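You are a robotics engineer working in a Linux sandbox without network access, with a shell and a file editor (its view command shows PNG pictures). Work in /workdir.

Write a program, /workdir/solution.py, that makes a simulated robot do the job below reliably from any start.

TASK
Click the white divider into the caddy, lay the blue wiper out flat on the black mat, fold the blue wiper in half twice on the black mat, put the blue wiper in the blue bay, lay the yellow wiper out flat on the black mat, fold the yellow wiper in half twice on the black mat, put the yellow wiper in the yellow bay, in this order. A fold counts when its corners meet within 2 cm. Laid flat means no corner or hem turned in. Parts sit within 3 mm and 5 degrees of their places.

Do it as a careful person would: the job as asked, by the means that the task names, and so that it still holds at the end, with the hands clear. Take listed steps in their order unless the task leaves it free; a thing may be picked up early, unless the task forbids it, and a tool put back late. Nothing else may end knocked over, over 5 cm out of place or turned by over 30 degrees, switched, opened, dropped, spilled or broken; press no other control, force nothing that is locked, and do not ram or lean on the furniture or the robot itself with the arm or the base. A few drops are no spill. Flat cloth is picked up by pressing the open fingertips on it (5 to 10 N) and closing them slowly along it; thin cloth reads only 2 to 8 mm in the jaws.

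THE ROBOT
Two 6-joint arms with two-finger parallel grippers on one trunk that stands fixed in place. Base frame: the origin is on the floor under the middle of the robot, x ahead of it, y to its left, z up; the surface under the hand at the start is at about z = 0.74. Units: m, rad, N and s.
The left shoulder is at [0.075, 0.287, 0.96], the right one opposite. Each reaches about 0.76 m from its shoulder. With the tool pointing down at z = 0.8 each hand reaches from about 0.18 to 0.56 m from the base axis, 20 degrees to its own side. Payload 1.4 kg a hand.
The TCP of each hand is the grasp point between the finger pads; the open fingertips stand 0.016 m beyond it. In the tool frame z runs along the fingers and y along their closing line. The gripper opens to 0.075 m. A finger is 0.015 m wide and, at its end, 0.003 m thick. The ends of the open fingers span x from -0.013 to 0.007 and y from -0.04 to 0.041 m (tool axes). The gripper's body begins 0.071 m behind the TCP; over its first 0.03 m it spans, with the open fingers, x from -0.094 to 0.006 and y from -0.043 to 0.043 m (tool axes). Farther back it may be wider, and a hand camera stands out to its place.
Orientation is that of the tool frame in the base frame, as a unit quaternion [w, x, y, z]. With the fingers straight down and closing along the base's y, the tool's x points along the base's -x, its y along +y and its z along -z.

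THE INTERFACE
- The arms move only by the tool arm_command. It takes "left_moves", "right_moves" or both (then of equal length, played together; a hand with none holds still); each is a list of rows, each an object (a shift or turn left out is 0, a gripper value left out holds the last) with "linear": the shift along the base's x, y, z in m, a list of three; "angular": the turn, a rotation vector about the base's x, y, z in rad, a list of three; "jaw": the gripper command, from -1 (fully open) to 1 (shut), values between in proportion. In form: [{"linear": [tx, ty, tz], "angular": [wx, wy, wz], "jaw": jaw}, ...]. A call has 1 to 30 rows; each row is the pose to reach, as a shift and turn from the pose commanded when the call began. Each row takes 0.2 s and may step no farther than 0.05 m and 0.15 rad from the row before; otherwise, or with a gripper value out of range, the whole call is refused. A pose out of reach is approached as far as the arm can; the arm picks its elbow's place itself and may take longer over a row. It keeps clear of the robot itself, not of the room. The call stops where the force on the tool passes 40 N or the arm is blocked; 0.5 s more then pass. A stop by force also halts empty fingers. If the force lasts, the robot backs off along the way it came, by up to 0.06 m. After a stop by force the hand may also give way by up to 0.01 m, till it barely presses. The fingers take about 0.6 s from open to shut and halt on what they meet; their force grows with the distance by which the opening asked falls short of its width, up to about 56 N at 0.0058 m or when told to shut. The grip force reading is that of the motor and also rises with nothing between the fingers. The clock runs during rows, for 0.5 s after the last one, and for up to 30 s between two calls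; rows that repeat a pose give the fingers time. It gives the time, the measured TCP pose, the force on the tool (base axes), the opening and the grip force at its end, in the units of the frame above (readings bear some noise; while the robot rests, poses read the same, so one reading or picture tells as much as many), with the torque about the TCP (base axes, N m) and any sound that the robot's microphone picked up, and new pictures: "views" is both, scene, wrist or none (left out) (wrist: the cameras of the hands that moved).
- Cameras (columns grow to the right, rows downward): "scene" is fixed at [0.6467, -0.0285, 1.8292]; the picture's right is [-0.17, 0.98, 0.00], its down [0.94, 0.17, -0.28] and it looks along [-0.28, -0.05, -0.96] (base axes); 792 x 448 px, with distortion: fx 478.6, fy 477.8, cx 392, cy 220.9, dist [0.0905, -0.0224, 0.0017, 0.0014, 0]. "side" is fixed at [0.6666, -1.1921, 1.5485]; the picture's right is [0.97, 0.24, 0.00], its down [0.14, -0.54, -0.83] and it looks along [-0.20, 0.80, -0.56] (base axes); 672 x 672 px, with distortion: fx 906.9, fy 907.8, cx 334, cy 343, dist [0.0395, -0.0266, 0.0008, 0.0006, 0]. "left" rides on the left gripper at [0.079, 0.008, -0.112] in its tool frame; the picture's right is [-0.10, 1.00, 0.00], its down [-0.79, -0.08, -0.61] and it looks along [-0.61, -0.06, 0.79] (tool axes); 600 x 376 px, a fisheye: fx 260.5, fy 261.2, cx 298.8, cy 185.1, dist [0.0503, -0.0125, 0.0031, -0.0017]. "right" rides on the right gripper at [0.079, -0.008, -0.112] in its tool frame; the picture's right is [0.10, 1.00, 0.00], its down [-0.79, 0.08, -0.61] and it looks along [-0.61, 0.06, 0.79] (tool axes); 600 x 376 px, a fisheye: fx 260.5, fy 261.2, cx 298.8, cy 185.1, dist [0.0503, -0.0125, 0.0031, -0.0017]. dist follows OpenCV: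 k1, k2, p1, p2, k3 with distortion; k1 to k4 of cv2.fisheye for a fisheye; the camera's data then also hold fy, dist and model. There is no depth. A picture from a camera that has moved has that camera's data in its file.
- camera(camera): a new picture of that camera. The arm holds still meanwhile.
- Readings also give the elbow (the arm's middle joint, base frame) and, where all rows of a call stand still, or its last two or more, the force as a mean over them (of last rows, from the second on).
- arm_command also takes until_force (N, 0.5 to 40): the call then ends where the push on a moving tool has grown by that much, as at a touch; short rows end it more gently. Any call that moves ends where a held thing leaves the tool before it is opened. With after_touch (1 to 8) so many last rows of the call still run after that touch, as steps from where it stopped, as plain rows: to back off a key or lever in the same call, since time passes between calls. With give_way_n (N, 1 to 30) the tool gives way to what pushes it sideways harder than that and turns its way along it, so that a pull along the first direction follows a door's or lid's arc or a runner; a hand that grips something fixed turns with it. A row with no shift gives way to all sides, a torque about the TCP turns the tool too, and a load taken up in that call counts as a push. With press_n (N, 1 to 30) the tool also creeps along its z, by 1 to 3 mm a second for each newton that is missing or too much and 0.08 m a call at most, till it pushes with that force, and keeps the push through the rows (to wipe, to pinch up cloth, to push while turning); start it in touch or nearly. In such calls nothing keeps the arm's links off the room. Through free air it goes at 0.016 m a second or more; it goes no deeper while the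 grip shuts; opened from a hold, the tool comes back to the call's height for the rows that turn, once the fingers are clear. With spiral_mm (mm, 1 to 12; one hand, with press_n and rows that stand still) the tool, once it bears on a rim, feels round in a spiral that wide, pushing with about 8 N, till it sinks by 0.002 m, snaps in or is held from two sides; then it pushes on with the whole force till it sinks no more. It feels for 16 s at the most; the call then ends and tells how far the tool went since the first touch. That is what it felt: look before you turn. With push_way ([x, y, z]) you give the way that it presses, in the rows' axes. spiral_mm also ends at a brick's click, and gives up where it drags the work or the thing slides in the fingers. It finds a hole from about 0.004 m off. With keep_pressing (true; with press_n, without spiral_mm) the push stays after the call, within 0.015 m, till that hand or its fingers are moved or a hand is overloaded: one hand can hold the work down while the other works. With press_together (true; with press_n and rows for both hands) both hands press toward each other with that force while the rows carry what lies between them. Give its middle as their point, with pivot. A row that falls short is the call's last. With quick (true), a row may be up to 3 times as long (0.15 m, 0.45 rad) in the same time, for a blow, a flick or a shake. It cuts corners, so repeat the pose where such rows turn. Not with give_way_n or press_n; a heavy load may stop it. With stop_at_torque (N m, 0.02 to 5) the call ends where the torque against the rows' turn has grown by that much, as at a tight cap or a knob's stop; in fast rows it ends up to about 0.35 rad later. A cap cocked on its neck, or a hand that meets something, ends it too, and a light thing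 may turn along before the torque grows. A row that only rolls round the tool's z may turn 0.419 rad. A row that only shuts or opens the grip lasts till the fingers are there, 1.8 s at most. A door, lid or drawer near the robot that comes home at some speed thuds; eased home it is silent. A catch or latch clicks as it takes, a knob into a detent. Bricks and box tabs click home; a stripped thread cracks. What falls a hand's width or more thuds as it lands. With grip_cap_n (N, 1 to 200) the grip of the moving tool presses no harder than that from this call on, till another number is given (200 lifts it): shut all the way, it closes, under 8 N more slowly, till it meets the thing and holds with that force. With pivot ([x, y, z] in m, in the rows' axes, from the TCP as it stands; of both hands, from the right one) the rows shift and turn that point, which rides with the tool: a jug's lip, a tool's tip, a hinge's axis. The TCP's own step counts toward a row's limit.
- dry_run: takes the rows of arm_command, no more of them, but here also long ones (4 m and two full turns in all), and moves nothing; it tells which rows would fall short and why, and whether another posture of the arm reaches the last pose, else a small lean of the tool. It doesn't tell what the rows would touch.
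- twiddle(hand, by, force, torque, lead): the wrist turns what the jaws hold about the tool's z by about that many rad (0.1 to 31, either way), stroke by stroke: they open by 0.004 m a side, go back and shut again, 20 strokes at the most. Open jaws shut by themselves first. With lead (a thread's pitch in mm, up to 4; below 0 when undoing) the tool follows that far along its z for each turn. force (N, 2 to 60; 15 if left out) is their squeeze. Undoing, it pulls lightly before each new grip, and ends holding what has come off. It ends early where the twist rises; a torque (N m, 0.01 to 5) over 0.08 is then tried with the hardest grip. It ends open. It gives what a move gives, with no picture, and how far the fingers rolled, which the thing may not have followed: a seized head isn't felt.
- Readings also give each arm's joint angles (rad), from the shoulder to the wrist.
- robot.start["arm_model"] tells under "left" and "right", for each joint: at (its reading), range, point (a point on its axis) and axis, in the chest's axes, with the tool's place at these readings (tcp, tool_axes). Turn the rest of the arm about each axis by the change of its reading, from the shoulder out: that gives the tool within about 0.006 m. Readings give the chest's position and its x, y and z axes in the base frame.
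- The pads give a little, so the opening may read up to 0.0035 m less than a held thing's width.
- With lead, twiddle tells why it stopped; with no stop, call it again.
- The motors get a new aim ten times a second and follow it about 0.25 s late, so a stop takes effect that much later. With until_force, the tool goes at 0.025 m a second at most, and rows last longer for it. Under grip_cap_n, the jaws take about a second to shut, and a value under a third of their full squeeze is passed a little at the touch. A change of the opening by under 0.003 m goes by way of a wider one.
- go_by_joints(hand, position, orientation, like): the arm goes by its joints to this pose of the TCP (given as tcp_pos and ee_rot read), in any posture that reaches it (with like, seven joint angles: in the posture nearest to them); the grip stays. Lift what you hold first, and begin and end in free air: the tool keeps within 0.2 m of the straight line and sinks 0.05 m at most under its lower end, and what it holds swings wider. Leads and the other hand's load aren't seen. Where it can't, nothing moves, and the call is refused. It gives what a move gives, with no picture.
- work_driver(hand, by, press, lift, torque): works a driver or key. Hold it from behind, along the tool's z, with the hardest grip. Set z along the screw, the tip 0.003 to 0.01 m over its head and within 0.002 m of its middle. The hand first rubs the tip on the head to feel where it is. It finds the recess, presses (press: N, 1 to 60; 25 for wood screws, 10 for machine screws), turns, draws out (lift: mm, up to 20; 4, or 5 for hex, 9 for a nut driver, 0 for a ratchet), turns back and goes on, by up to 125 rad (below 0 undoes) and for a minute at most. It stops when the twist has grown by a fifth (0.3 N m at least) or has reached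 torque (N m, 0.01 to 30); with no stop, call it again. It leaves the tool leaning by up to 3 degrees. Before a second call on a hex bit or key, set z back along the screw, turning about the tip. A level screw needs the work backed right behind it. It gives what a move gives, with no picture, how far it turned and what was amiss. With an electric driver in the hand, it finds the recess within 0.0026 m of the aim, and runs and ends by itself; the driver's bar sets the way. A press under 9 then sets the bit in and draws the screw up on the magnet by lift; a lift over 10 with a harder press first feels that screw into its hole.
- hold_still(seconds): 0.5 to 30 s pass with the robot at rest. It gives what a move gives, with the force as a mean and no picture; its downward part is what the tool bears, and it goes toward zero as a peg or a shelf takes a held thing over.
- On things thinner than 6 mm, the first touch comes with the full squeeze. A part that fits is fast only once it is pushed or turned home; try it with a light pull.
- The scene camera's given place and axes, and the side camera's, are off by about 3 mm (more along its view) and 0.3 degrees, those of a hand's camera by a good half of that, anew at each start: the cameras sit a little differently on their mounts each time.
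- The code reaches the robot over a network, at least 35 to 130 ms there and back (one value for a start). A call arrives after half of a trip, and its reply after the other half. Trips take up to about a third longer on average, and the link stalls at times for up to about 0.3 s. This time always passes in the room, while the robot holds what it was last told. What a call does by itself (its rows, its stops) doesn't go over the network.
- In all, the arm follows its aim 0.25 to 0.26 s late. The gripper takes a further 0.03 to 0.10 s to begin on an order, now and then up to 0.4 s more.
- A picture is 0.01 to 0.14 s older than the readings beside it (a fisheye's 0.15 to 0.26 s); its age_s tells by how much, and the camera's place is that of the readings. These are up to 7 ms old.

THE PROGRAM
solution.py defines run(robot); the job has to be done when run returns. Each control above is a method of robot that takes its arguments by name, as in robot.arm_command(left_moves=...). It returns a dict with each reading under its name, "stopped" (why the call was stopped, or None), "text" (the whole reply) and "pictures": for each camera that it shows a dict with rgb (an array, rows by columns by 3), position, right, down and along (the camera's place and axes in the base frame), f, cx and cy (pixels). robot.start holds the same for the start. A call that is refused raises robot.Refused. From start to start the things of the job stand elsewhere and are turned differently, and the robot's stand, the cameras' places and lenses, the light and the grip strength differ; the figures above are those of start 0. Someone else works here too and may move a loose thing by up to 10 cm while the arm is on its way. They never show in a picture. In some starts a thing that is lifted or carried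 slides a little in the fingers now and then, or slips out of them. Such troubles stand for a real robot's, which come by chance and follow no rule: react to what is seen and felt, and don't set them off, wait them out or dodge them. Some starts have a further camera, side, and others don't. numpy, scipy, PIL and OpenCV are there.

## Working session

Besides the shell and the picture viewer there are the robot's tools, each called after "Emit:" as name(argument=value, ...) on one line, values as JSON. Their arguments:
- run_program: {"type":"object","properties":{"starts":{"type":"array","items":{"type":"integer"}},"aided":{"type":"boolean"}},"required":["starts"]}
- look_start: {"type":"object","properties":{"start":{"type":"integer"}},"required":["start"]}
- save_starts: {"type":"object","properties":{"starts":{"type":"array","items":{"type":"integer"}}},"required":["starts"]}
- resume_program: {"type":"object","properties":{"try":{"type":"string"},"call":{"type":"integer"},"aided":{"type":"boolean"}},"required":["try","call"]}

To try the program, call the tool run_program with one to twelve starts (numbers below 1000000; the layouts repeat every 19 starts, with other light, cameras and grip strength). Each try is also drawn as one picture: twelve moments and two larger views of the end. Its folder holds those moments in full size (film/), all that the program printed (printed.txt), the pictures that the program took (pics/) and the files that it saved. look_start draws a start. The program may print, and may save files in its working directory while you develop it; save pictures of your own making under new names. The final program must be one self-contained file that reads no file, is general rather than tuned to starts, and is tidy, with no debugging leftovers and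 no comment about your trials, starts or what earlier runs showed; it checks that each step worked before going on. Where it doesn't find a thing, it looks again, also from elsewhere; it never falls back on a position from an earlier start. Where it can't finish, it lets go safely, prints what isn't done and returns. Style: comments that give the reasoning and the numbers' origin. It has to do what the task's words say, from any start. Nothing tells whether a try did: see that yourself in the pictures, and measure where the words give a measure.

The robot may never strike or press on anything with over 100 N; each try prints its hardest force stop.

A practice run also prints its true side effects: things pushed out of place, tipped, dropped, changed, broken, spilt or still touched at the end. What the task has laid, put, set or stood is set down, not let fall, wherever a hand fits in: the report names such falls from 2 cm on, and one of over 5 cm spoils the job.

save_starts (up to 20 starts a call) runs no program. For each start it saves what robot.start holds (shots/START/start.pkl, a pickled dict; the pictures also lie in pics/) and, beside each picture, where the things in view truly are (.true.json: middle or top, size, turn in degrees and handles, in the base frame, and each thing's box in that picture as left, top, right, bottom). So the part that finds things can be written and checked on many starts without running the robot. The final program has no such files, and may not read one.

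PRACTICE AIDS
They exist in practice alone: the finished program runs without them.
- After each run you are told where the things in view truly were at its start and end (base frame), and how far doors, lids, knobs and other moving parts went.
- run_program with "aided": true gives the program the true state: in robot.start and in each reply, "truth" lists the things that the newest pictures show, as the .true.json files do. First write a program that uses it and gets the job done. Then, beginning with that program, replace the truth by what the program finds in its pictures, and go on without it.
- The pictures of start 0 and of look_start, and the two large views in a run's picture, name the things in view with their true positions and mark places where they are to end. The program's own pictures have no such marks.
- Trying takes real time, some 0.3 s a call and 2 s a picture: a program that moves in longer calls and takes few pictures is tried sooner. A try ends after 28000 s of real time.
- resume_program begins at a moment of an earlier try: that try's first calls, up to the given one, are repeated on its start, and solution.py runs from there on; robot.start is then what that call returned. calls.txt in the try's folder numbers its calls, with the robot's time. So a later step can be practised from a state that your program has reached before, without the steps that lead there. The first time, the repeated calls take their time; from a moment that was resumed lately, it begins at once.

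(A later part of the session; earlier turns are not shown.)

```bash
cd /workdir; cat parts/85_stow.py; cat dev.py; cat an.py | head -150
```

```text
class ShakeOut(Handling):
    """Undo a poor fold: hung from a corner of its top ply, the wiper falls open."""

    def run(self):
        hand, quad = self.hand["left"], Quad(self.see())
        if self.outline.share > 0.7:
            return
        corner = quad.corners[2]  # after either fold, the far left one is the cloth's own
        spot = corner + 0.05 * unit(quad.middle - corner)
        self.pinch({"left": hand.pose(self.surface(spot) + PLY * UP, hand.bearing(spot), 10)})
        self.trail("left", WIPER_SIDE * 2 ** 0.5 - 0.05)


class Stow(Handling):
    """Tow the folded wiper by its second crease over the caddy's wall: so it cannot fall open.

    Any grip from above holds only the upper plies, which then run ahead of the rest. So the
    left hand arches the crease, and the right one takes it from the side, one finger under it.
    """

    ROLL = 58  # of the right hand: any flatter, and its body would meet the mat
    HOLD = 0.027  # how far it reaches in over the crease
    GAP = 0.045  # so far open, its upper finger passes over the arch

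    def __init__(self, work, colour):
        super().__init__(work, colour)
        self.crease = -90  # the heading in which the second crease lies from the wiper's middle
        self.bay = self.way = None

    def run(self):
        bench = self.bench
        for _ in range(10):
            cam = self.work.overview()
            bench.find_caddy(cam)
            self.bay, self.way = bench.bay(self.colour), wrap(bench.caddy_angle, 180) - 90
            self.outline, overhang = Outline.find(cam, bench, self.colour), self.overhang(cam)
            DEBUG("stow", self, cam, overhang)
            if not overhang and not self.outline:
                return bench.empty_bays.remove(self.colour)
            try:
                if overhang:
                    self.free(overhang)
                elif self.line_up(Quad(self.outline)):
                    self.take(Quad(self.outline))
                    self.tow()
            except Trouble as trouble:
                print(f"Putting the {self.colour} wiper away: {trouble}; trying again.")
                self.put_down()
        raise Trouble("it is not inside its bay")

    def overhang(self, cam):
        """How far the cloth reaches back over the wall that it is towed across, or 0."""
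        view = TopView(cam, self.bay - 0.25, self.bay + 0.25, CADDY_RIM_Z, 0.002)
        points = view.points[morph(cloth_mask(view, self.colour), cv2.MORPH_OPEN, 2)]
        back = (self.bay - points) @ toward(self.way) - CADDY_SIZE[1] / 2
        return back.max() if np.sum((back > 0.004) & (back < 0.01)) > 5 else 0

    def free(self, overhang):
        """Slide cloth that lies across the wall off it, to the side on which most of it lies."""
        wall, inside = -CADDY_SIZE[1] / 2, WIPER_SIDE / 2 - overhang
        stroke = (wall + inside - 0.04, 0.05) if inside > 0.06 else (wall - overhang + 0.02, -0.26)
        self.outline = None
        self.slide({"right": self.along("right", self.bay + np.outer(stroke, toward(self.way)))})

    def line_up(self, quad):
        """Whether it lies before its bay with the crease ahead. If not, it is slid there."""
        self.crease += wrap(quad.angle - self.crease, 90)
        self.crease = self.way + wrap(self.crease - self.way)
        wall = self.bay - CADDY_SIZE[1] / 2 * toward(self.way)
        # Both hands have to reach it, and the right one needs 15 cm between crease and wall.
        y = np.clip(quad.middle[1], max(-0.02, wall[1] + 0.24), 0.1)
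        leeway = 0.45 * (y - wall[1])  # the tow can make up for this much, and for 32 degrees
        place = np.array([np.clip(np.clip(quad.middle[0], wall[0] - leeway, wall[0] + leeway),
                                  0.34, 0.46), y, MAT_Z])
        angle = wrap(heading(wall - place) - self.crease)
        print("TEST stage", round(angle), quad.middle - place)
        if abs(angle) < 32 and norm(quad.middle - place) < 0.035:
            return True
        if quad.middle[1] < -0.12:  # out of the left hand's reach: draw it back by its tail
            tail = 0.04 * unit(place - quad.middle)
            self.slide({"right": self.along("right", [quad.middle + tail, place + tail])})
        else:
            spots = quad.middle + np.outer([0.065, -0.065], toward(90 - angle / 2))
            self.turn(quad.middle, place, spots, angle)
            self.crease += angle
        return False

    def take(self, quad):
        arms, out = self.arms, toward(self.crease)
        edge = at(quad.corners[np.argsort(quad.corners @ out)[2:]].mean(0), MAT_Z)
        arching = [OPEN, 0.068, 0.061, 0.055]  # that raises the lowest ply by about 15 mm
        self.touch({"left": self.hand["left"].leaning(edge - self.HOLD * out + 3 * PLY * UP,
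                                                      tool(self.crease, 32))}, OPEN, 7)
        arms.stay(["left"], arching[1:] + arching[-1:], press_n=7)
        under = self.reach_under(edge, out)
        DEBUG("under", self)
        if not under:
            self.withdraw("right")
        arms.stay(["left"], arching[-2::-1] + [OPEN], press_n=7)
        need(under, "the finger did not get under it")
        tip, turn = arms.commanded["right"]  # as the jaws shut, the lower finger is to stay put
        arms.play({"right": [(tip - turn.apply([0, (self.GAP - gap) / 2, 0]), turn, gap)
                             for gap in (*np.linspace(self.GAP, 0, 7)[1:], 0, 0)]})
        self.withdraw("left")
        self.work.park(["left"])
        DEBUG("scooped", self, ["right"])
        print("TEST hold", (arms.where("right")[0] - edge) * 1e3)
        self.check_grip(["right"])

    def reach_under(self, edge, out):
        """Feel for the mat with the lower finger, then slide it in just clear, lest it dig in."""
        arms = self.arms
        _, turn = self.hand["right"].leaning(edge + 0.04 * (out + UP),
                                             tool(self.crease + 90, 0, -self.ROLL))
        start = edge + 0.03 * out + turn.apply([0, self.GAP / 2, 0])
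        if not arms.travel({"right": self.hand["right"].leaning(start + 0.05 * (out + UP), turn)},
                           gap=self.GAP, views="wrist"):
            return False
        arms.look("right")
        if not arms.move({"right": [(start + height * UP, turn) for height in (0.023, 0.009)]},
                         speed=0.06):
            return False
        arms.stay(["right"], [None] * 6, press_n=2)
        tip, turn = arms.commanded["right"]
        inward = at(start - (0.028 + self.HOLD) * out - arms.where("right")[0], 0)
        return arms.glide({"right": [(tip + 0.004 * UP + way, turn) for way in (0, inward)]},
                          speed=0.03, rest=1)

    def tow(self):
        arms, bench, way = self.arms, self.bench, toward(self.way)

        def pose(place, height, roll, crease=self.way):
            return self.hand["right"].leaning(at(place, CADDY_FLOOR_Z + height),
                                              tool(crease + 90, 0, -roll))

        # It swings round behind the hand like a trailer, on a Bezier curve that leaves along the
        # crease's heading and ends square to the wall.
        held, gate = arms.where("right")[0], self.bay - 0.15 * way
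        reach = norm(gate - held) / 3
        knots = np.array([held, held + reach * toward(self.crease), gate - reach * way, gate])
        curve = [pose([(1 - t) ** 3, 3 * t * (1 - t) ** 2, 3 * t * t * (1 - t), t ** 3] @ knots,
                      0.03 + 0.03 * t ** 3, mix(self.ROLL, 50, t), mix(self.crease, self.way, t))
                 for t in np.linspace(0, 1, 8)]
        self.carry({"right": curve + [pose(gate + 0.04 * way, 0.07, 50)]}, speed=0.06,
                   views="wrist")
        self.crease = self.way
        cam = arms.look("right")
        _, _, fitted = fit_level(cam, bench.caddy_landmarks(cam["position"]), bench.caddy)
        print("TEST caddy", len(fitted))
        DEBUG("wall", self)
        # Over the wall, the hand rights itself, so that the crease can go nearly to the far wall.
        stations = [(-0.03, 0.07, 40), (0.03, 0.045, 20), (0.056, 0.025, 20)]
        if len(fitted) < 20:  # of some 80 points: the caddy has been moved, so it is set down here
            stations = [(-0.11, 0.07, 20), (-0.11, 0.025, 20)]
        self.carry({"right": [pose(self.bay + ahead * way, *rest) for ahead, *rest in stations]},
                   speed=0.06, rest=2)
        DEBUG("in", self)
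        arms.stay(["right"], [0.008, 0.016, 0.016])
        self.withdraw("right")


# ----------------------------------------------------------------------------------------------
# The job.
# ----------------------------------------------------------------------------------------------

def fold_neatly(work, colour):
    # Each new fold wears the corners, so the limits widen from 12 mm toward the task's 2 cm.
    for leeway in (0, 0.003, 0.006, 0.008, 0.008):
        LayFlat(work, colour).run()
        try:
            return Fold(work, colour).run(leeway)
        except Trouble as trouble:
            print(f"Folding the {colour} wiper: {trouble}; starting over.")
        shake = ShakeOut(work, colour)
        for _ in range(3):
            shake.put_down()
            try:
                shake.run()
                break
            except Trouble as trouble:
                print(f"Unfolding the {colour} wiper: {trouble}.")
        shake.put_down()
    raise Trouble("its corners do not meet")


def run(robot):
    steps = [("click the divider in", lambda: DividerStep(work).run())]
    for colour in BAYS:
        steps += [(f"lay out and fold the {colour} wiper", lambda c=colour: fold_neatly(work, c)),
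                  (f"put the {colour} wiper in its bay", lambda c=colour: Stow(work, c).run())]
    work = None
    try:
        work = Workplace(robot)
        while steps:
            steps[0][1]()
            print("Done:", steps.pop(0)[0])
    except (Trouble, robot.Refused) as trouble:
        print(f"Giving up: {trouble}. Not done: {'; '.join(name for name, _ in steps)}.")
        if work:
            Handling(work, None).put_down()
            work.park()
"""Development layer: loads the parts, logs to log.txt, keeps the truth."""
import glob, time, os, re, builtins, pickle, traceback
for _f in sorted(glob.glob('/workdir/parts/*.py')): exec(compile(open(_f).read(),_f,'exec'))
A=np.array
P={}
np.set_printoptions(suppress=True,linewidth=200,precision=4)
_log=None
def print(*a):
    global _log
    if _log is None: _log=open('log.txt','w')
    builtins.print(*a,file=_log,flush=True)
TRUTH={}
class Spy:
    def __init__(s,robot): s.r=robot; s.start=robot.start; s.Refused=robot.Refused; s.n=0; s.t=robot.start.get('t',0); s.keep(robot.start)
    def keep(s,r):
        for x in r.get('truth',[]): TRUTH[x['name']]=x
    def __getattr__(s,name):
        def f(**kw):
            t0=time.time(); r=getattr(s.r,name)(**kw); s.n+=1; s.keep(r)
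            if name=='arm_command':
                who='/'.join(x.name for x in traceback.extract_stack()[:-1] if x.name not in('play','g','<module>','_run_code','_run_module_as_main','run','move'))[-26:]
                o=''
                for h in HANDS:
                    if h+'_moves' in kw: o+=' | %s %s F%s gap %.1f g%.0f'%(h[0],r[h+'_tcp_pos'],r.get(h+'_mean force',r[h+'_force']),r[h+'_finger_gap']*1e3,r[h+'_grasp_force'])
                print('#%d %s t%.0f(+%.1f)'%(s.n,who,r['t'],r['t']-s.t)+o); s.t=r['t']
                for l in r['text'].split('\n'):
                    if not l.startswith(('t:','left_','right_','chest','left joints','right joints','stops so far')): print('      >>',l[:170])
            return r
        return f
_learn=Hand.learn
def learn(s,tip,turn,e,sp):
    g=s.error(tip,turn); _learn(s,tip,turn,e,sp); n=s.error(tip,turn)
    print('   look',s.name[0],np.degrees(n[:3]).round(1),(n[3:]*1e3).round(1),'change',np.degrees(n[:3]-g[:3]).round(1),((n-g)[3:]*1e3).round(1),'sd %.1f'%(np.sqrt(np.diag(sp)[3:].max())*1e3))
Hand.learn=learn
def guard(f):
    def g(robot):
        try: f(Spy(robot))
        except Exception: print(traceback.format_exc()); builtins.print('EXC')
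    return g
def seed(): return int(re.search(r'start(\d+)',os.getcwd()).group(1))
def own(name): return A(TRUTH[name+' wiper']['own_corners'])
def show(n):
    t=TRUTH.get(n+' wiper')
    if t: print('   TRUTH',n,t['own_corners'],t['lies_open'],t['top_z'])
_n=[0]
def save(im,label=''):
    im=np.ascontiguousarray(np.clip(im,0,255).astype(np.uint8)); cv2.putText(im,label,(4,im.shape[0]-6),0,0.45,(255,255,255),1)
    _n[0]+=1; cv2.imwrite('s%03d.png'%_n[0],im[:,:,::-1]); print('SNAP',_n[0],label)
import json
def d_mask(f,name):
    v=(f[...,2]-f[...,0])/(f[...,2]+f[...,0]+20); return v>0.25 if name=='blue' else v<-0.38
def runno(): return int(re.search(r'(\d+)_start',os.getcwd()).group(1))
def must(ok):
    if not ok: raise Trouble('short')
def fix_start(robot):
    if 'arm_model' not in robot.start: robot.start['arm_model']=pickle.load(open('/workdir/shots/%d/start.pkl'%(seed()%19),'rb'))['arm_model']
def spread(C): return max(norm(A(p)-q) for p in C for q in C)*1e3
HOOK={}
def DEBUG(what,s,*a):
    if what in HOOK: HOOK[what](s,*a)
LAST=[None]; _ov=Workplace.overview
def ov(s): LAST[0]=_ov(s); return LAST[0]
Workplace.overview=ov
def rec(s,label,im=None,**kw):
    t=TRUTH.get('%s wiper'%s.colour); _n[0]+=1; d=dict(i=_n[0],l=label,col=s.colour,call=s.arms.robot.n,t=s.arms.reply['t'],gap=[s.arms.gap(h) for h in HANDS],sq=[s.arms.squeeze(h) for h in HANDS],**kw)
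    if t: d.update(C=A(t['own_corners'])+s.bench.mat-TRUTH['black mat']['top'],open=t['lies_open'],top=t['top_z'])
    if im is not None: d['im']='p%03d.jpg'%_n[0]; cv2.imwrite(d['im'],np.clip(im,0,255).astype(np.uint8)[...,::-1],[1,92])
    with open('rec.jsonl','a') as f: f.write(json.dumps(d,default=lambda x:np.round(x,4).tolist())+'\n')
    print('REC',_n[0],label)
def keep(s,c,label):
    pickle.dump((dict(c,rgb=np.clip(c['rgb'],0,255).astype(np.uint8)),dict(TRUTH),s.bench.__dict__),open('k%03d_%s_%s.pkl'%(_n[0],s.colour,label),'wb'))
def top(s,m=None,r=0.25,px=300):
    m=s.bench.mat+[0,0.03+0.15*(s.outline is not None and s.outline.middle[1]>s.bench.mat[1]+0.2),0] if m is None else m
    v=TopView(LAST[0],m-r,m+r,0.746,2*r/px); im=np.clip(v.rgb,0,255).astype(np.uint8)
    if s.colour+' wiper' in TRUTH:
        for p in own(s.colour)+s.bench.mat-TRUTH['black mat']['top']: cv2.circle(im,tuple(np.round(v.cell(p)).astype(int)),1,(255,0,0),-1)
    return im
_see=Handling.see
def see(s):
    o=_see(s)
    if isinstance(s,(LayFlat,ShakeOut)): q=Quad(o); rec(s,'see',top(s),share=o.share,sides=q.sides,blunt=q.bluntness,wav=q.waviness,Q=q.corners,tucks=q.tucks); keep(s,LAST[0],'see')
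    return o
Handling.see=see
def quadrec(l,r): return lambda s,q:(rec(s,l,top(s,q.middle,r),share=s.outline.share,sides=q.sides,blunt=q.bluntness,wav=q.waviness,Q=q.corners,angle=q.angle),keep(s,LAST[0],l))
def wrist(l,h='right',crop=np.s_[20:320,130:470]): return lambda s,*a:rec(s,l,s.arms.picture(h)['rgb'][crop]*1.3,tip=s.arms.where(h)[0])
def _scooped(s,G):
    for h in G:
        if s.arms.gap(h)<0.0008 or isinstance(s,Stow): rec(s,'scoop_'+h[0],s.arms.picture(h)['rgb'][20:320,130:470]*1.3)
def sidepic(s,l,h='right'):
    rec(s,l,s.arms.picture(h)['rgb'][0:376,60:540]*1.3,tip=s.arms.where(h)[0])
    try: c=s.arms.picture('side'); t=s.arms.where(h)[0]; x,y=np.clip(project(c,at(t,(t[2]+0.74)/2)+[0.05,0,0]),110,560).astype(int); rec(s,l+'S',c['rgb'][y-110:y+110,x-110:x+110]*1.3)
    except Exception: pass
def swung(s,k): rec(s,'swung',tip=s.arms.where('right')[0],k=k)
def _pinching(s,poses):
    if isinstance(s,Fold):
        for h in HANDS: rec(s,'pinching_'+h[0],tip=s.arms.where(h)[0],yaw=tool_angles(s.arms.where(h)[1]))
HOOK.update(flat=quadrec('flat',0.19),fold1=lambda s,h:rec(s,'fold1',hand=h,tip=s.arms.where(h)[0]),swung=swung,down=lambda s,h:rec(s,'down',tip=s.arms.where(h)[0]),fold2=quadrec('fold2',0.12),scooped=_scooped,
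    pinching=_pinching,wall=wrist('wall'),under=wrist('under'),stow=lambda s,c,oh:(rec(s,'stow',top(s,s.bay+[0,0.15,0],0.28),oh=oh,bay=s.bay),keep(s,c,'stow')))
HOOK['aim']=lambda s,r,l:rec(s,'aim',r=r,left=l)
HOOK['in']=lambda s:rec(s,'in')
HOOK['hung1']=lambda s:rec(s,'hung1')
whole=run
def lab(robot,variants,**kw):
    """the variant goes by start and colour"""
    P.update(most=0.2,tries=1,rounds=14,stows=5); P.update(kw); LayFlat.ROUNDS=P['rounds']; base=dict(P); w=Workplace(robot); DividerStep(w).run()
    for k,col in enumerate(BAYS):
        i=(seed()+k*(1+seed()//len(variants)%max(len(variants)-1,1)))%len(variants); P.update(base); P.update(variants[i]); print('VARIANT',col,i)
        try:
            if P['tries']>1: fold_neatly(w,col)
            else:
                LayFlat(w,col).run()
                try: Fold(w,col).run(0)
                except Trouble as t:
                    print('Folding:',t)
                    if 'corners' not in str(t): raise
            Stow(w,col).run(); print('Done:',col)
        except Trouble as t: print('Giving up:',t); return
def bed(robot,cls,col='blue',**kw):
    fix_start(robot); P.update(kw); s=cls(Workplace(robot),col)
    if col=='yellow': s.bench.empty_bays.remove('blue')
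    return s
T0=time.time()
class TimeError(Exception): pass
def ov(s):
    if time.time()-T0>P.get('cap',1140): raise TimeError()
    LAST[0]=_ov(s); return LAST[0]
Workplace.overview=ov
import json,glob,sys,numpy as np,re,cv2,os
from numpy.linalg import norm
A=np.array
def dirs(*runs): return [d for n in runs for d in sorted(glob.glob('/workdir/runs/%03d_*'%int(n)),key=lambda d:int(d.split('start')[-1]))]
def recs(d): return [json.loads(l) for l in open(d+'/rec.jsonl')] if os.path.exists(d+'/rec.jsonl') else []
def spread(C): return max(norm(A(p)-q) for p in C for q in C)*1e3
def frame(a): a=np.radians(a); return A([[np.cos(a),-np.sin(a),0],[np.sin(a),np.cos(a),0],[0,0,1]])*1e3
def I(x): return ' '.join('%3d'%v for v in np.round(np.ravel(x)))
def attempts(d):
    """one dict per fold attempt; corner order LF, UF, UN, LN"""
    out=[]
    for r in recs(d):
        if r['l']=='flat':
            C=A(r['C']); c=C-C.mean(0); nr,fr,fl,nl=np.argsort(np.arctan2(c[:,1],c[:,0])); out.append(dict(O=[nr,fr,fl,nl],o=[nr,fr,fl,nl],col=r['col'],s=d.split('start')[-1],d=d,all=[])); out[-1]['O']=[nl,fl,fr,nr]
        if out and out[-1]['col']==r['col']: out[-1][r['l']]=r; out[-1]['all'].append(r)
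    return out
def sheet(items,h=200,W=1950):
    rows=[[]]; w=0
    for it in items:
        if it is None:
            if rows[-1]: rows.append([]); w=0
            continue
        f,l=it; im=cv2.imread(f) if isinstance(f,str) else f; im=cv2.resize(im,(im.shape[1]*h//im.shape[0],h),interpolation=cv2.INTER_AREA); cv2.putText(im,l,(2,12),0,0.42,(0,0,0),3); cv2.putText(im,l,(2,12),0,0.42,(255,255,255),1)
        if w+im.shape[1]>W: rows.append([]); w=0
        rows[-1].append(im); w+=im.shape[1]
    rows=[np.hstack(r) for r in rows if r]; W=max(r.shape[1] for r in rows); cv2.imwrite('/workdir/tmp/a.png',np.vstack([np.pad(r,((0,0),(0,W-r.shape[1]),(0,0))) for r in rows]))
def table(*runs):
    rows=[]
    print('start shear | fold1 d far,near lat far,near | same turned | G before,ruck,taut xlooks eL eR | end UF UN LN (lat) spread top | stowed')
    for d in dirs(*runs):
        for a in attempts(d):
            C=A(a['flat']['C'])[a['o']]; v=C[2]+C[3]-C[0]-C[1]; v/=norm(v); V=re.search('VARIANT '+a['col']+' (.)',open(d+'/log.txt').read()); o='%s%4s%s@%-3d'%(V[1] if V else '',a['s'],a['col'][0],a.get('strip',a['flat'])['call'])+I(A([C[2]-C[3]+C[1]-C[0]])@v*500)
            for s in [a[l] for l in('fold1','strip') if l in a]:
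                B=frame(s['angle']+90*(s['sides'][1]>s['sides'][0])); g=lambda r:A(r['C'])[a['O']]@B; S=g(s); o+='|'+I(A([S[1]-S[0],S[2]-S[3]]).T[:2])
            G=lambda S:(S[0]-S[1]+S[2]-S[3])[0]; L=lambda l:[r for r in a['all'] if r['l']==l]
            if 'ruck' in a and 'taut_r' in a: t=[r for r in L('tips_r') if r['gap'][1]>0.02]; o+='|'+I([G(g(r)) for r in (t[-1],a['ruck'],a['taut_r'])])+' x%d '%len(t)+I([2*((A(a['ruck'][k])@B)[0]-g(a['ruck'])[:,0].mean()) for k in('ltip','tip')])
            if 'fold2' in a: S=g(a['fold2']); S=S-S[0]; o+='|'+I(S[1:,0])+' ('+I(S[1:,1])+') =%2.0f %2.0f'%(spread(S/1e3),a['fold2']['top']*1e3-743)
            if 'stow' in a: o+='|'+I([spread(r['C']) for r in L('stow')][1:])
            rows.append(o)
    print('\n'.join(sorted(rows)))
def cone(*runs):
    rows=[]
    print('start shear | fold1 top-bottom x,y(along swing): lying, held | end P1 P2 P3 rel P4: x (y) (z) = spread flat top | stowed')
    for d in dirs(*runs):
        for a in attempts(d):
            C=A(a['flat']['C'])[a['o']]; v=C[2]+C[3]-C[0]-C[1]; v/=norm(v); V=re.search('VARIANT '+a['col']+' (.)',open(d+'/log.txt').read()); o='%s%4s%s@%-3d'%(V[1] if V else '',a['s'],a['col'][0],a['flat']['call'])+I(A([C[2]-C[3]+C[1]-C[0]])@v*500)
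            if 'fold1' in a:
                h=a['fold1']['hand']; O=a['o'] if h=='right' else a['o'][::-1]; g=lambda r:A(r['C'])[O]*[1e3,1e3 if h=='right' else -1e3,1e3]; S=g(a['fold1']); o+=' %s|'%h[0]+I((S[2]-S[3])[:2])+','+I((S[1]-S[0])[:2])
            if 'fold2' in a: S=g(a['fold2']); S=S-S[3]; o+='|'+I(S[:3,0])+' ('+I(S[:3,1])+') ('+I(S[:3,2])+') =%2.0f %2.0f %2.0f @%d'%(spread(S/1e3),spread(S[:,:2]/1e3),a['fold2']['top']*1e3-743,a['fold2']['call'])
            if 'stow' in a: o+='|'+I([spread(r['C']) for r in a['all'] if r['l']=='stow'][1:])
            rows.append(o)
    print('\n'.join(sorted(rows)))
def stows(*runs):
    print('change of P1,P2,P3 rel P4 in y: by line-up | scoop (P4 abs) | wall | in | released ; gap, pin travel')
    rows=[]
    for d in dirs(*runs):
        T=open(d+'/log.txt').read()
        for a in attempts(d):
            if 'fold2' not in a: continue
            R=a['all'][a['all'].index(a['fold2']):]; k=[i for i,r in enumerate(R) if r['l']=='scoop_r']
            if not k: continue
            V=re.search('VARIANT '+a['col']+' (.)',T); g=lambda r:A(r['C'])[a['o']][:,1]*1e3; f=lambda r:(g(r)-g(r)[3])[:3]; k=k[0]; S=[R[0]]+R[k-1:k+4]
            y=[float(re.search(r'^#%d .*\| r \[[^,]*, ([^,]*)'%(R[k]['call']-j),T,re.M)[1]) for j in range(1,4) if re.search(r'^#%d '%(R[k]['call']-j),T,re.M)]
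            rows.append('%s%4s%s '%(V[1] if V else '',a['s'],a['col'][0])+' |'.join(I(f(q)-f(p)) for p,q in zip(S,S[1:]))+' ; P4 %d gap %.1f hand %d'%(g(R[k])[3]-g(R[k-1])[3],R[k]['gap'][1]*1e3,(y[0]-y[-1])*1e3)+' end '+I(f(S[-1]))+' =%d'%spread(S[-1]['C']))
    print('\n'.join(sorted(rows)))
def close(run,start,call=2,key='fold2',hand='left'):
    """the corner stack in the first wrist picture after key"""
    import dev
    it=[]
    for d in dirs(run):
        for a in attempts(d):
            if key in a and (start=='all' or a['s']+a['col'][0] in start.split(',')):
                f=[f for f in sorted(glob.glob(d+'/pics/*_%s.png'%hand)) if int(f.split('/')[-1][:3])>=a[key]['call']][:1]
                if f:
                    c={k:A(v) if isinstance(v,list) else v for k,v in json.load(open(f[0][:-3]+'json')).items()}; x,y=dev.project(c,A(a[key]['C']).mean(0)); im=cv2.getRectSubPix(cv2.imread(f[0]),(170,110),(x+45,y+20)); it.append((cv2.resize(im,None,fx=3,fy=3,interpolation=cv2.INTER_CUBIC),a['s']+a['col'][0]))
    sheet(it,300)
def notes(*runs):
    for d in dirs(*runs):
        t=open(d+'/log.txt').read() if os.path.exists(d+'/log.txt') else open(d+'/printed.txt').read(); R=recs(d)
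        ev=[re.sub(r' the |; (trying again|starting over)\.| wiper( flat| away)?|Not done.*',' ',l).strip() for l in t.split('\n') if re.match(r'(Laying|Folding|Unfolding|Putting|Divider|Giving|\w*Error)',l)]
        print(d.split('start')[-1],'done',t.count('Done:'),'sees',[sum(r['l']=='see' and r['col']==c for r in R) for c in('blue','yellow')],re.sub(' +',' ','; '.join('%s%s'%(e,' x%d'%ev.count(e) if ev.count(e)>1 else '') for e in dict.fromkeys(ev)))[:260])
def show(run,start,pat='.',h=160,col=''):
    it=[]
    for s in str(start).split(','):
        for d in [d for d in dirs(run) if s=='all' or d.endswith('start'+s.rstrip('by'))]:
            it+=[(d+'/'+r['im'],'%s %s#%d'%(d.split('start')[-1],r['l'],r['call'])) for r in recs(d) if 'im' in r and re.match(pat,r['l']) and (s[-1] not in 'by' or r['col'][0]==s[-1])]+[None]*(s!='all')
    sheet(it,int(h))
def runs(rs,pat='.',h=200):
    it=[]
    for d in dirs(*rs.split(',')): it+=[(d+'/'+r['im'],'%s %s#%d'%(d.split('/')[-1].replace('start',''),r['l'],r['call'])) for r in recs(d) if 'im' in r and re.match(pat,r['l'])]+[None]
    sheet(it,int(h))
def folds(*runs):
    print('start flat sides shear | fold1 U-L far(al,lat) near | free Ufar-Lfar z | end rel Lfar: Ufar; Lnear; Unear = spread top | sides | stowed')
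    for d in dirs(*runs):
        for a in attempts(d):
            C=A(a['flat']['C'])[a['o']]; o='%4s%s@%-3d'%(a['s'],a['col'][0],a['flat']['call'])+I(norm(np.roll(C,-1,0)-C,axis=1)*1e3-285)+' s'+I((norm(C[0]-C[2])-norm(C[1]-C[3]))*707)
            nr,fr,fl,nl=a['o']; z='held_r1' in a; O=[fr,nr,fl,nl] if z else [nl,fl,nr,fr]; o+=' Z' if z else ' M'
            s=a.get('strip') or a.get('fold1')
            if s:
                B=frame(s['angle']+(-90 if z else 90)*(s['sides'][1]>s['sides'][0])); S=A(s['C'])[O]@B; o+='|'+I((S[1]-S[0])[:2])+','+I((S[3]-S[2])[:2])
                g=lambda l:A(a[l]['C'])[O]*1e3
                if 'free_r2' in a: S=g('free_r2'); o+=' |'+I(S[1]-S[0])
                if 'fold2' in a: S=g('fold2'); S=S-[*S[0,:2],743]; o+=' |'+';'.join(I(x) for x in S[1:])+' =%3.0f %2.0f |'%(spread(S/1e3),a['fold2']['top']*1e3-743)+I(A(a['fold2']['sides'])*1e3-140)
                if 'stow' in a: o+=' |'+I([spread(r['C']) for r in a['all'] if r['l']=='stow'][1:])
            print(o)
def flats(*runs):
    for d in dirs(*runs):
        o=d.split('start')[-1]+': '
        for l in open(d+'/log.txt'):
            if l.startswith('TEST quad'):
                v=[float(x) for x in re.findall(r'-?[\d.]+',l)]; o+='(%d)'%(v[0]*100) if v[0]<0.85 else '(k%d t%d w%d s%d)'%(285-min(v[1:5]),max(v[12:16]),v[9],v[11])
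            elif l.startswith('TEST smooth'): o+=''.join(re.findall(r'\d',l.split(']')[0]))
            elif l.startswith(('TEST hang','TEST tow l','TEST tow r','TEST swivel','TEST fetch')): o+=l[5].upper()+''.join(x[0].lower() for x in re.findall('Nip|Scoop',l))
            elif l.startswith('TEST iron'): o+='I'+l[10]
            elif l.startswith('Laying'): o+='!'
            elif re.match(r'REC \d+ flat',l): o+=' // '
        print(o)
def tips(run,n=24):
    """the worst corners of the accepted flat states"""
    it=[]
    for d in dirs(run):
        for a in attempts(d):
            r=a['flat']; Q=A(r['Q']); C=A(r['C']); im=cv2.imread(d+'/'+r['im']); m=Q.mean(0)
            for i,q in enumerate(Q):
                c=C[norm(C-q,axis=1).argmin()]; off=(C-C.mean(0))[norm(C-q,axis=1).argmin()]; inn=(norm((q-m)[:2])-norm(off[:2]))*1e3; y,x=((q+(m-q)*0.06-m)[:2]/0.38*300+150)
                it.append((inn+c[2]*1e3-744,cv2.resize(cv2.getRectSubPix(im,(44,44),(x,y)),(160,160),interpolation=cv2.INTER_CUBIC),'%s%s.%d in%d z%d b%d'%(a['s'],a['col'][0],i,inn,c[2]*1e3-743,r['blunt'][i]*1e3)))
    it.sort(key=lambda x:-x[0]); sheet([x[1:] for x in it[:int(n)]],160)
def stages(run,start,pat='.'):
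    for d in dirs(run):
        for a in attempts(d):
            if a['s']+a['col'][0] in start.split(',') or start=='all':
                for r in a['all']:
                    if re.match(pat,r['l']): print('%s %-9s'%(a['s']+a['col'][0],r['l']),' |'.join(I(c) for c in A(r['C'])[a['o']]*1e3-[0,0,743]),' '.join(k+' '+I(A(r[k])*1e3-[0,0,743]) for k in('corner','tip') if k in r))
def gees(*runs):
    print('per right look: gap z: m far,near e')
    for d in dirs(*runs):
        for a in attempts(d):
            if 'taut_r' not in a: continue
            s=a['strip']; B=frame(s['angle']); S0=A(s['C'])[a['O']]@B; V=re.search('VARIANT '+a['col']+' (.)',open(d+'/log.txt').read()); o=(V[1] if V else '')+' '+a['s']+a['col'][0]
            for r in a['all']:
                if r['l'] in('tips_r','taut_r'): S=A(r['C'])[a['O']]@B; t=A(r['tip'])@B; D=S-S0; o+=' |%d z%d: %d,%d e%d'%(r['gap'][1]*1e3,t[2]-743,(D[0]-D[1])[0],(D[2]-D[3])[0],2*(t[0]-S[:,0].mean()))
            print(o)
def mirror(*runs):
    print('near minus far half (mean of plies), along,lat: mirror at taut | hung (+apart) | down | end || m far near: hung, down, end')
    for d in dirs(*runs):
        for a in attempts(d):
            if 'taut_r' not in a or 'fold2' not in a: continue
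            B=frame(a['strip']['angle']); g=lambda l:A(a[l]['C'])[a['O']]@B; R=A(a['taut_r']['tip'])@B; Lt=A(a['taut_l']['tip'])@B; v=(Lt-R)[:2]; sp=norm(v); v/=sp; u=A([v[1],-v[0]]); V=re.search('VARIANT '+a['col']+' (.)',open(d+'/log.txt').read())
            T=(g('taut_r')-R)[:,:2]; f,n=T[:2].mean(0),T[2:].mean(0); D=lambda S:S[2:].mean(0)-S[:2].mean(0); H=g('hung2'); m=lambda x:I([x[0]-x[1],x[3]-x[2]])
            print((V[1] if V else ''),a['s']+a['col'][0],I([-(n@u)-f@u,(n-f)@v]),'|',I([-D(H)[2],D(H)[1],D(H)[0]]),'|',I(D(g('down'))[:2]),'|',I(D(g('fold2'))[:2]),'||',m(-H[:,2]),',',m(g('down')[:,0]),',',m(g('fold2')[:,0]),'| line %d span %d inset'%(np.degrees(np.arctan2(-v[0],v[1])),sp),I([f@v,n@v]),'len',I([f@u]))
```

```bash
cd /workdir; python3 an.py notes 294; python3 an.py flats 294; python3 an.py show 294 all fold2 220; grep -h "TEST strip" runs/294_*/log.txt | wc -l; for d in runs/294_*; do echo $d; grep -h "TEST strip\|TEST shift" $d/log.txt | paste - - ; done
```

```text
09:37:05
240 done 5 sees [9, 12] 
241 done 5 sees [6, 6] Laying blue : it is not in fingers
242 done 5 sees [7, 12] 
243 done 3 sees [29, 10] Folding blue : its corners do not meet x2
244 done 5 sees [6, 12] 
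245 done 3 sees [5, 38] Folding yellow : its corners do not meet
246 done 1 sees [40, 0] Laying blue : it is not in fingers x5; Laying blue : it has been moved; Giving up: it does not lie flat.
247 done 5 sees [6, 8] 
248 done 5 sees [7, 4] 
249 done 5 sees [7, 10] Divider: it has slid in fingers
250 done 5 sees [6, 4] 
251 done 5 sees [10, 8] Laying blue : it is not in fingers x3; Laying yellow : a hand could not go on; Laying yellow : it is not in fingers
09:37:05
240: (29)H(k7 t11 w6 s-8)30(k-1 t8 w3 s-5)S(k7 t10 w5 s7)30(k3 t12 w4 s6)21(k3 t8 w3 s6)I2(k4 t9 w4 s11)I3(k5 t6 w3 s9)30(k1 t6 w5 s7) // (36)T(64)H(73)H(69)H(k21 t14 w9 s5)30(k5 t12 w4 s-4)S(k7 t15 w5 s2)30(k7 t12 w6 s3)I3(k11 t12 w6 s2)I3(k10 t13 w6 s2)I3(k13 t11 w5 s1)30(k5 t10 w5 s-3) // 
241: (29)H!(28)H(k14 t10 w7 s-7)30(k4 t9 w2 s-10)S(k6 t8 w4 s7)30(k7 t8 w3 s4) // (31)T(57)H(k9 t9 w6 s-7)21(k5 t5 w3 s-3)S(k6 t9 w3 s9)30(k3 t6 w3 s3) // 
242: (30)T(41)H(k20 t11 w13 s-10)30(k4 t7 w3 s-9)S(k9 t8 w5 s10)30(k4 t6 w3 s10)21(k4 t6 w3 s7) // (34)T(k6 t9 w3 s2)30(k18 t13 w3 s5)21(k6 t11 w3 s0)30(k3 t12 w3 s-1)21(k4 t11 w3 s-1)S(k4 t12 w3 s0)30(k5 t11 w3 s2)21(k7 t12 w3 s1)I1(k6 t9 w3 s-2)I3(k8 t9 w3 s-3)30(k3 t9 w3 s-1) // 
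243: (27)T(39)H(k9 t16 w6 s-7)30(k1 t15 w3 s-3)S(k0 t7 w5 s3)30(k1 t7 w3 s5) // (33)H(k15 t17 w7 s11)30(k9 t17 w10 s9)I1(k3 t18 w7 s-2)I1(k6 t11 w9 s0)I1(k4 t9 w4 s-4) // (45)H(47)H(38)S(39)H(72)H(73)H(k16 t12 w9 s-6)21(k7 t10 w4 s-2)I3(k7 t11 w6 s-3)30(k5 t10 w6 s-4)I3(k6 t11 w6 s-3)30(k7 t11 w8 s-5)I3(k6 t11 w5 s-3)30(k4 t10 w6 s-4)20(k11 t9 w8 s5) // (31)T(52)S(50)H(k71 t25 w43 s29)H(k77 t13 w32 s31)H(k14 t12 w9 s2)30(k8 t10 w7 s4)I3(k9 t9 w8 s2)30(k7 t10 w6 s2)I3(k9 t10 w7 s2)30
244: (31)T(42)H(k8 t8 w3 s-16)30(k2 t10 w3 s-11)S(k2 t5 w3 s4)30(k0 t5 w3 s8) // (35)T(52)H(k8 t19 w8 s-5)21(k3 t20 w4 s-2)S(k7 t19 w5 s8)30(k4 t19 w5 s3)21(k5 t19 w3 s4)I1(k11 t20 w4 s-13)I1(k12 t20 w6 s-15)I1(k10 t21 w5 s-15)I1(k11 t21 w6 s-13)20(k3 t19 w4 s1) // 
245: (27)H(k10 t11 w4 s-10)30(k9 t9 w6 s-10)S(k5 t3 w4 s6)30(k5 t3 w4 s6) // (31)T(65)H(79)H(k12 t18 w8 s-3)30(k11 t19 w9 s-6)S(k11 t20 w10 s5)30(k12 t19 w9 s8)I1(k9 t18 w7 s-9)I1(k9 t20 w5 s-12)H(k13 t22 w6 s-10)H(k18 t24 w9 s5)30(k15 t24 w10 s7)I1(k14 t27 w10 s-10)30(k18 t24 w9 s-6)21(k16 t27 w11 s-1)I1(k14 t27 w9 s-10)I1(k20 t23 w14 s-7)I1(k20 t21 w14 s-7)20(k16 t20 w13 s6) // (33)H(42)H(42)H(60)H(58)H(k25 t19 w15 s12)21(k19 t20 w12 s12)30(k23 t20 w14 s11)21(k17 t20 w11 s10)I3(k19 t19 w11 s9)I3(k19 t21 w12 s8)30(k32 t23 w22 s16)H(k17 t20 w11 s10)30(k22 t18 w15 s12)21(k15 t19 w9 s11)30(k22 t18 w14 s14)21(k14 t18 w9 s12)30(k21 t17 w13 s13)21
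246: (28)T!(29)T!(27)T!(27)T(40)H(76)H(84)H!(84)H(k42 t18 w11 s-3)21(k11 t34 w24 s-6)H!(k41 t39 w23 s1)H(k18 t37 w17 s-10)T(k34 t36 w18 s-20)H(k33 t38 w25 s-5)S(k53 t42 w24 s11)H(k37 t23 w12 s25)H(k37 t33 w28 s24)H(k34 t28 w23 s14)21(k35 t27 w23 s10)H(k64 t32 w34 s22)S(81)T(k38 t37 w29 s-22)H(k36 t34 w20 s-31)H(k36 t13 w27 s0)H(k31 t25 w22 s-14)21(k11 t24 w14 s-11)30(k13 t27 w11 s-16)21(k16 t25 w19 s-16)S(k27 t27 w16 s14)30(k23 t23 w17 s8)H(k27 t26 w12 s6)21(k34 t23 w19 s4)H(80)S(76)H(k37 t36 w35 s3)H!(84)H(k45 t28 w28 s-28)H(k41 t29 w18 s-14)30(k34 t28 w15 s-30)S(k47 t36 w23 s39)21
247: (30)T(33)S(32)H(k34 t17 w8 s-1)21(k8 t14 w6 s8)I3(k5 t6 w5 s0) // (31)T(62)H(78)H(k10 t9 w6 s4)30(k1 t9 w3 s-4)S(k0 t9 w6 s-2)30(k-2 t9 w3 s1)I1(k-2 t6 w3 s-2) // 
248: (30)T(42)H(k18 t12 w11 s0)30(k6 t11 w4 s-5)S(k10 t9 w5 s3)30(k7 t9 w4 s4)21(k2 t7 w3 s3) // (35)T(57)H(k9 t7 w7 s10)21(k3 t7 w3 s5) // 
249: (30)H(k12 t13 w5 s-17)30(k5 t10 w5 s-11)S(k4 t10 w6 s10)30(k0 t11 w4 s10)I3(k2 t8 w3 s7)21(k3 t8 w3 s9) // (32)T(68)H(k19 t11 w12 s2)21(k11 t13 w9 s4)30(k4 t10 w8 s4)21(k6 t13 w8 s4)I1(k8 t10 w8 s-7)I1(k8 t8 w7 s-10)30(k5 t8 w5 s-8)20(k7 t7 w5 s4) // 
250: (30)T(32)H(k15 t15 w11 s-3)21(k8 t17 w6 s0)S(k14 t6 w8 s11)30(k2 t6 w5 s1) // (34)T(61)H(k11 t10 w4 s7)21(k6 t7 w4 s5) // 
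251: (28)T(44)H!(45)H!(45)H!(45)T(46)H(k11 t7 w6 s-9)30(k4 t6 w3 s-8)S(k5 t7 w5 s8)30(k3 t6 w4 s7) // (30)T!(29)T!(27)T(56)H(k70 t19 w13 s7)21(k25 t19 w14 s20)30(k6 t6 w4 s9)21(k2 t4 w2 s6) // 
09:37:05
23
runs/294_start240
TEST strip 0.51 [127. 290. 144. 293.] [21. 20. 17. 17.]	TEST shift [-4. 10.  0.]
TEST strip 0.49 [128. 282. 145. 287.] [28. 19. 17. 17.]	TEST shift [-3. 11.  0.]
runs/294_start241
TEST strip 0.5 [136. 286. 140. 288.] [44. 20. 15. 15.]	TEST shift [-3. 10.  0.]
TEST strip 0.49 [133. 286. 140. 277.] [15. 16. 15. 15.]	TEST shift [ 1. 14.  0.]
runs/294_start242
TEST strip 0.5 [130. 286. 145. 290.] [23. 17. 15. 17.]	TEST shift [-2. 10.  0.]
TEST strip 0.49 [126. 285. 142. 289.] [30. 20. 17. 16.]	TEST shift [-4.  6.  0.]
runs/294_start243
TEST strip 0.5 [131. 284. 144. 286.] [49. 17. 18. 17.]	TEST shift [-1.  9.  0.]
TEST strip 0.5 [129. 290. 144. 281.] [46. 22. 28. 15.]	TEST shift [-1. 11.  0.]
TEST strip 0.49 [133. 284. 143. 278.] [45. 24. 18. 17.]	TEST shift [-3.  7.  0.]
runs/294_start244
TEST strip 0.5 [131. 286. 146. 288.] [13. 13. 15. 13.]	TEST shift [-3.  9.  0.]
TEST strip 0.5 [135. 284. 143. 287.] [18. 15. 17. 16.]	TEST shift [-6.  6.  0.]
runs/294_start245
TEST strip 0.49 [142. 293. 145. 248.] [34. 16. 14. 13.]	TEST shift [-3. 14.  0.]
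TEST strip 0.5 [273. 360. 139.  96.] [32. 17. 23. 17.]	TEST shift [ 5. 30.  0.]
runs/294_start246
runs/294_start247
TEST strip 0.5 [127. 283. 142. 292.] [17. 17. 15. 17.]	TEST shift [-1.  9.  0.]
TEST strip 0.5 [130. 285. 144. 293.] [19. 17. 15. 17.]	TEST shift [-3. 10.  0.]
runs/294_start248
TEST strip 0.5 [133. 287. 143. 288.] [36. 16. 15. 15.]	TEST shift [-8.  7.  0.]
TEST strip 0.51 [132. 289. 145. 287.] [40. 17. 15. 17.]	TEST shift [-7. 11.  0.]
runs/294_start249
TEST strip 0.5 [132. 295. 144. 285.] [46. 20. 16. 14.]	TEST shift [-4. 15.  0.]
TEST strip 0.48 [139. 309. 135. 255.] [15. 24. 31. 18.]	TEST shift [-10.  20.   0.]
runs/294_start250
TEST strip 0.49 [130. 287. 141. 286.] [51. 18. 15. 15.]	TEST shift [-7. 12.  0.]
TEST strip 0.49 [128. 287. 143. 288.] [49. 17. 17. 14.]	TEST shift [-2. 14.  0.]
runs/294_start251
TEST strip 0.5 [131. 290. 142. 288.] [ 8. 27. 15. 13.]	TEST shift [-4.  7.  0.]
TEST strip 0.5 [130. 286. 143. 289.] [20. 15. 15. 15.]	TEST shift [-3. 10.  0.]
```

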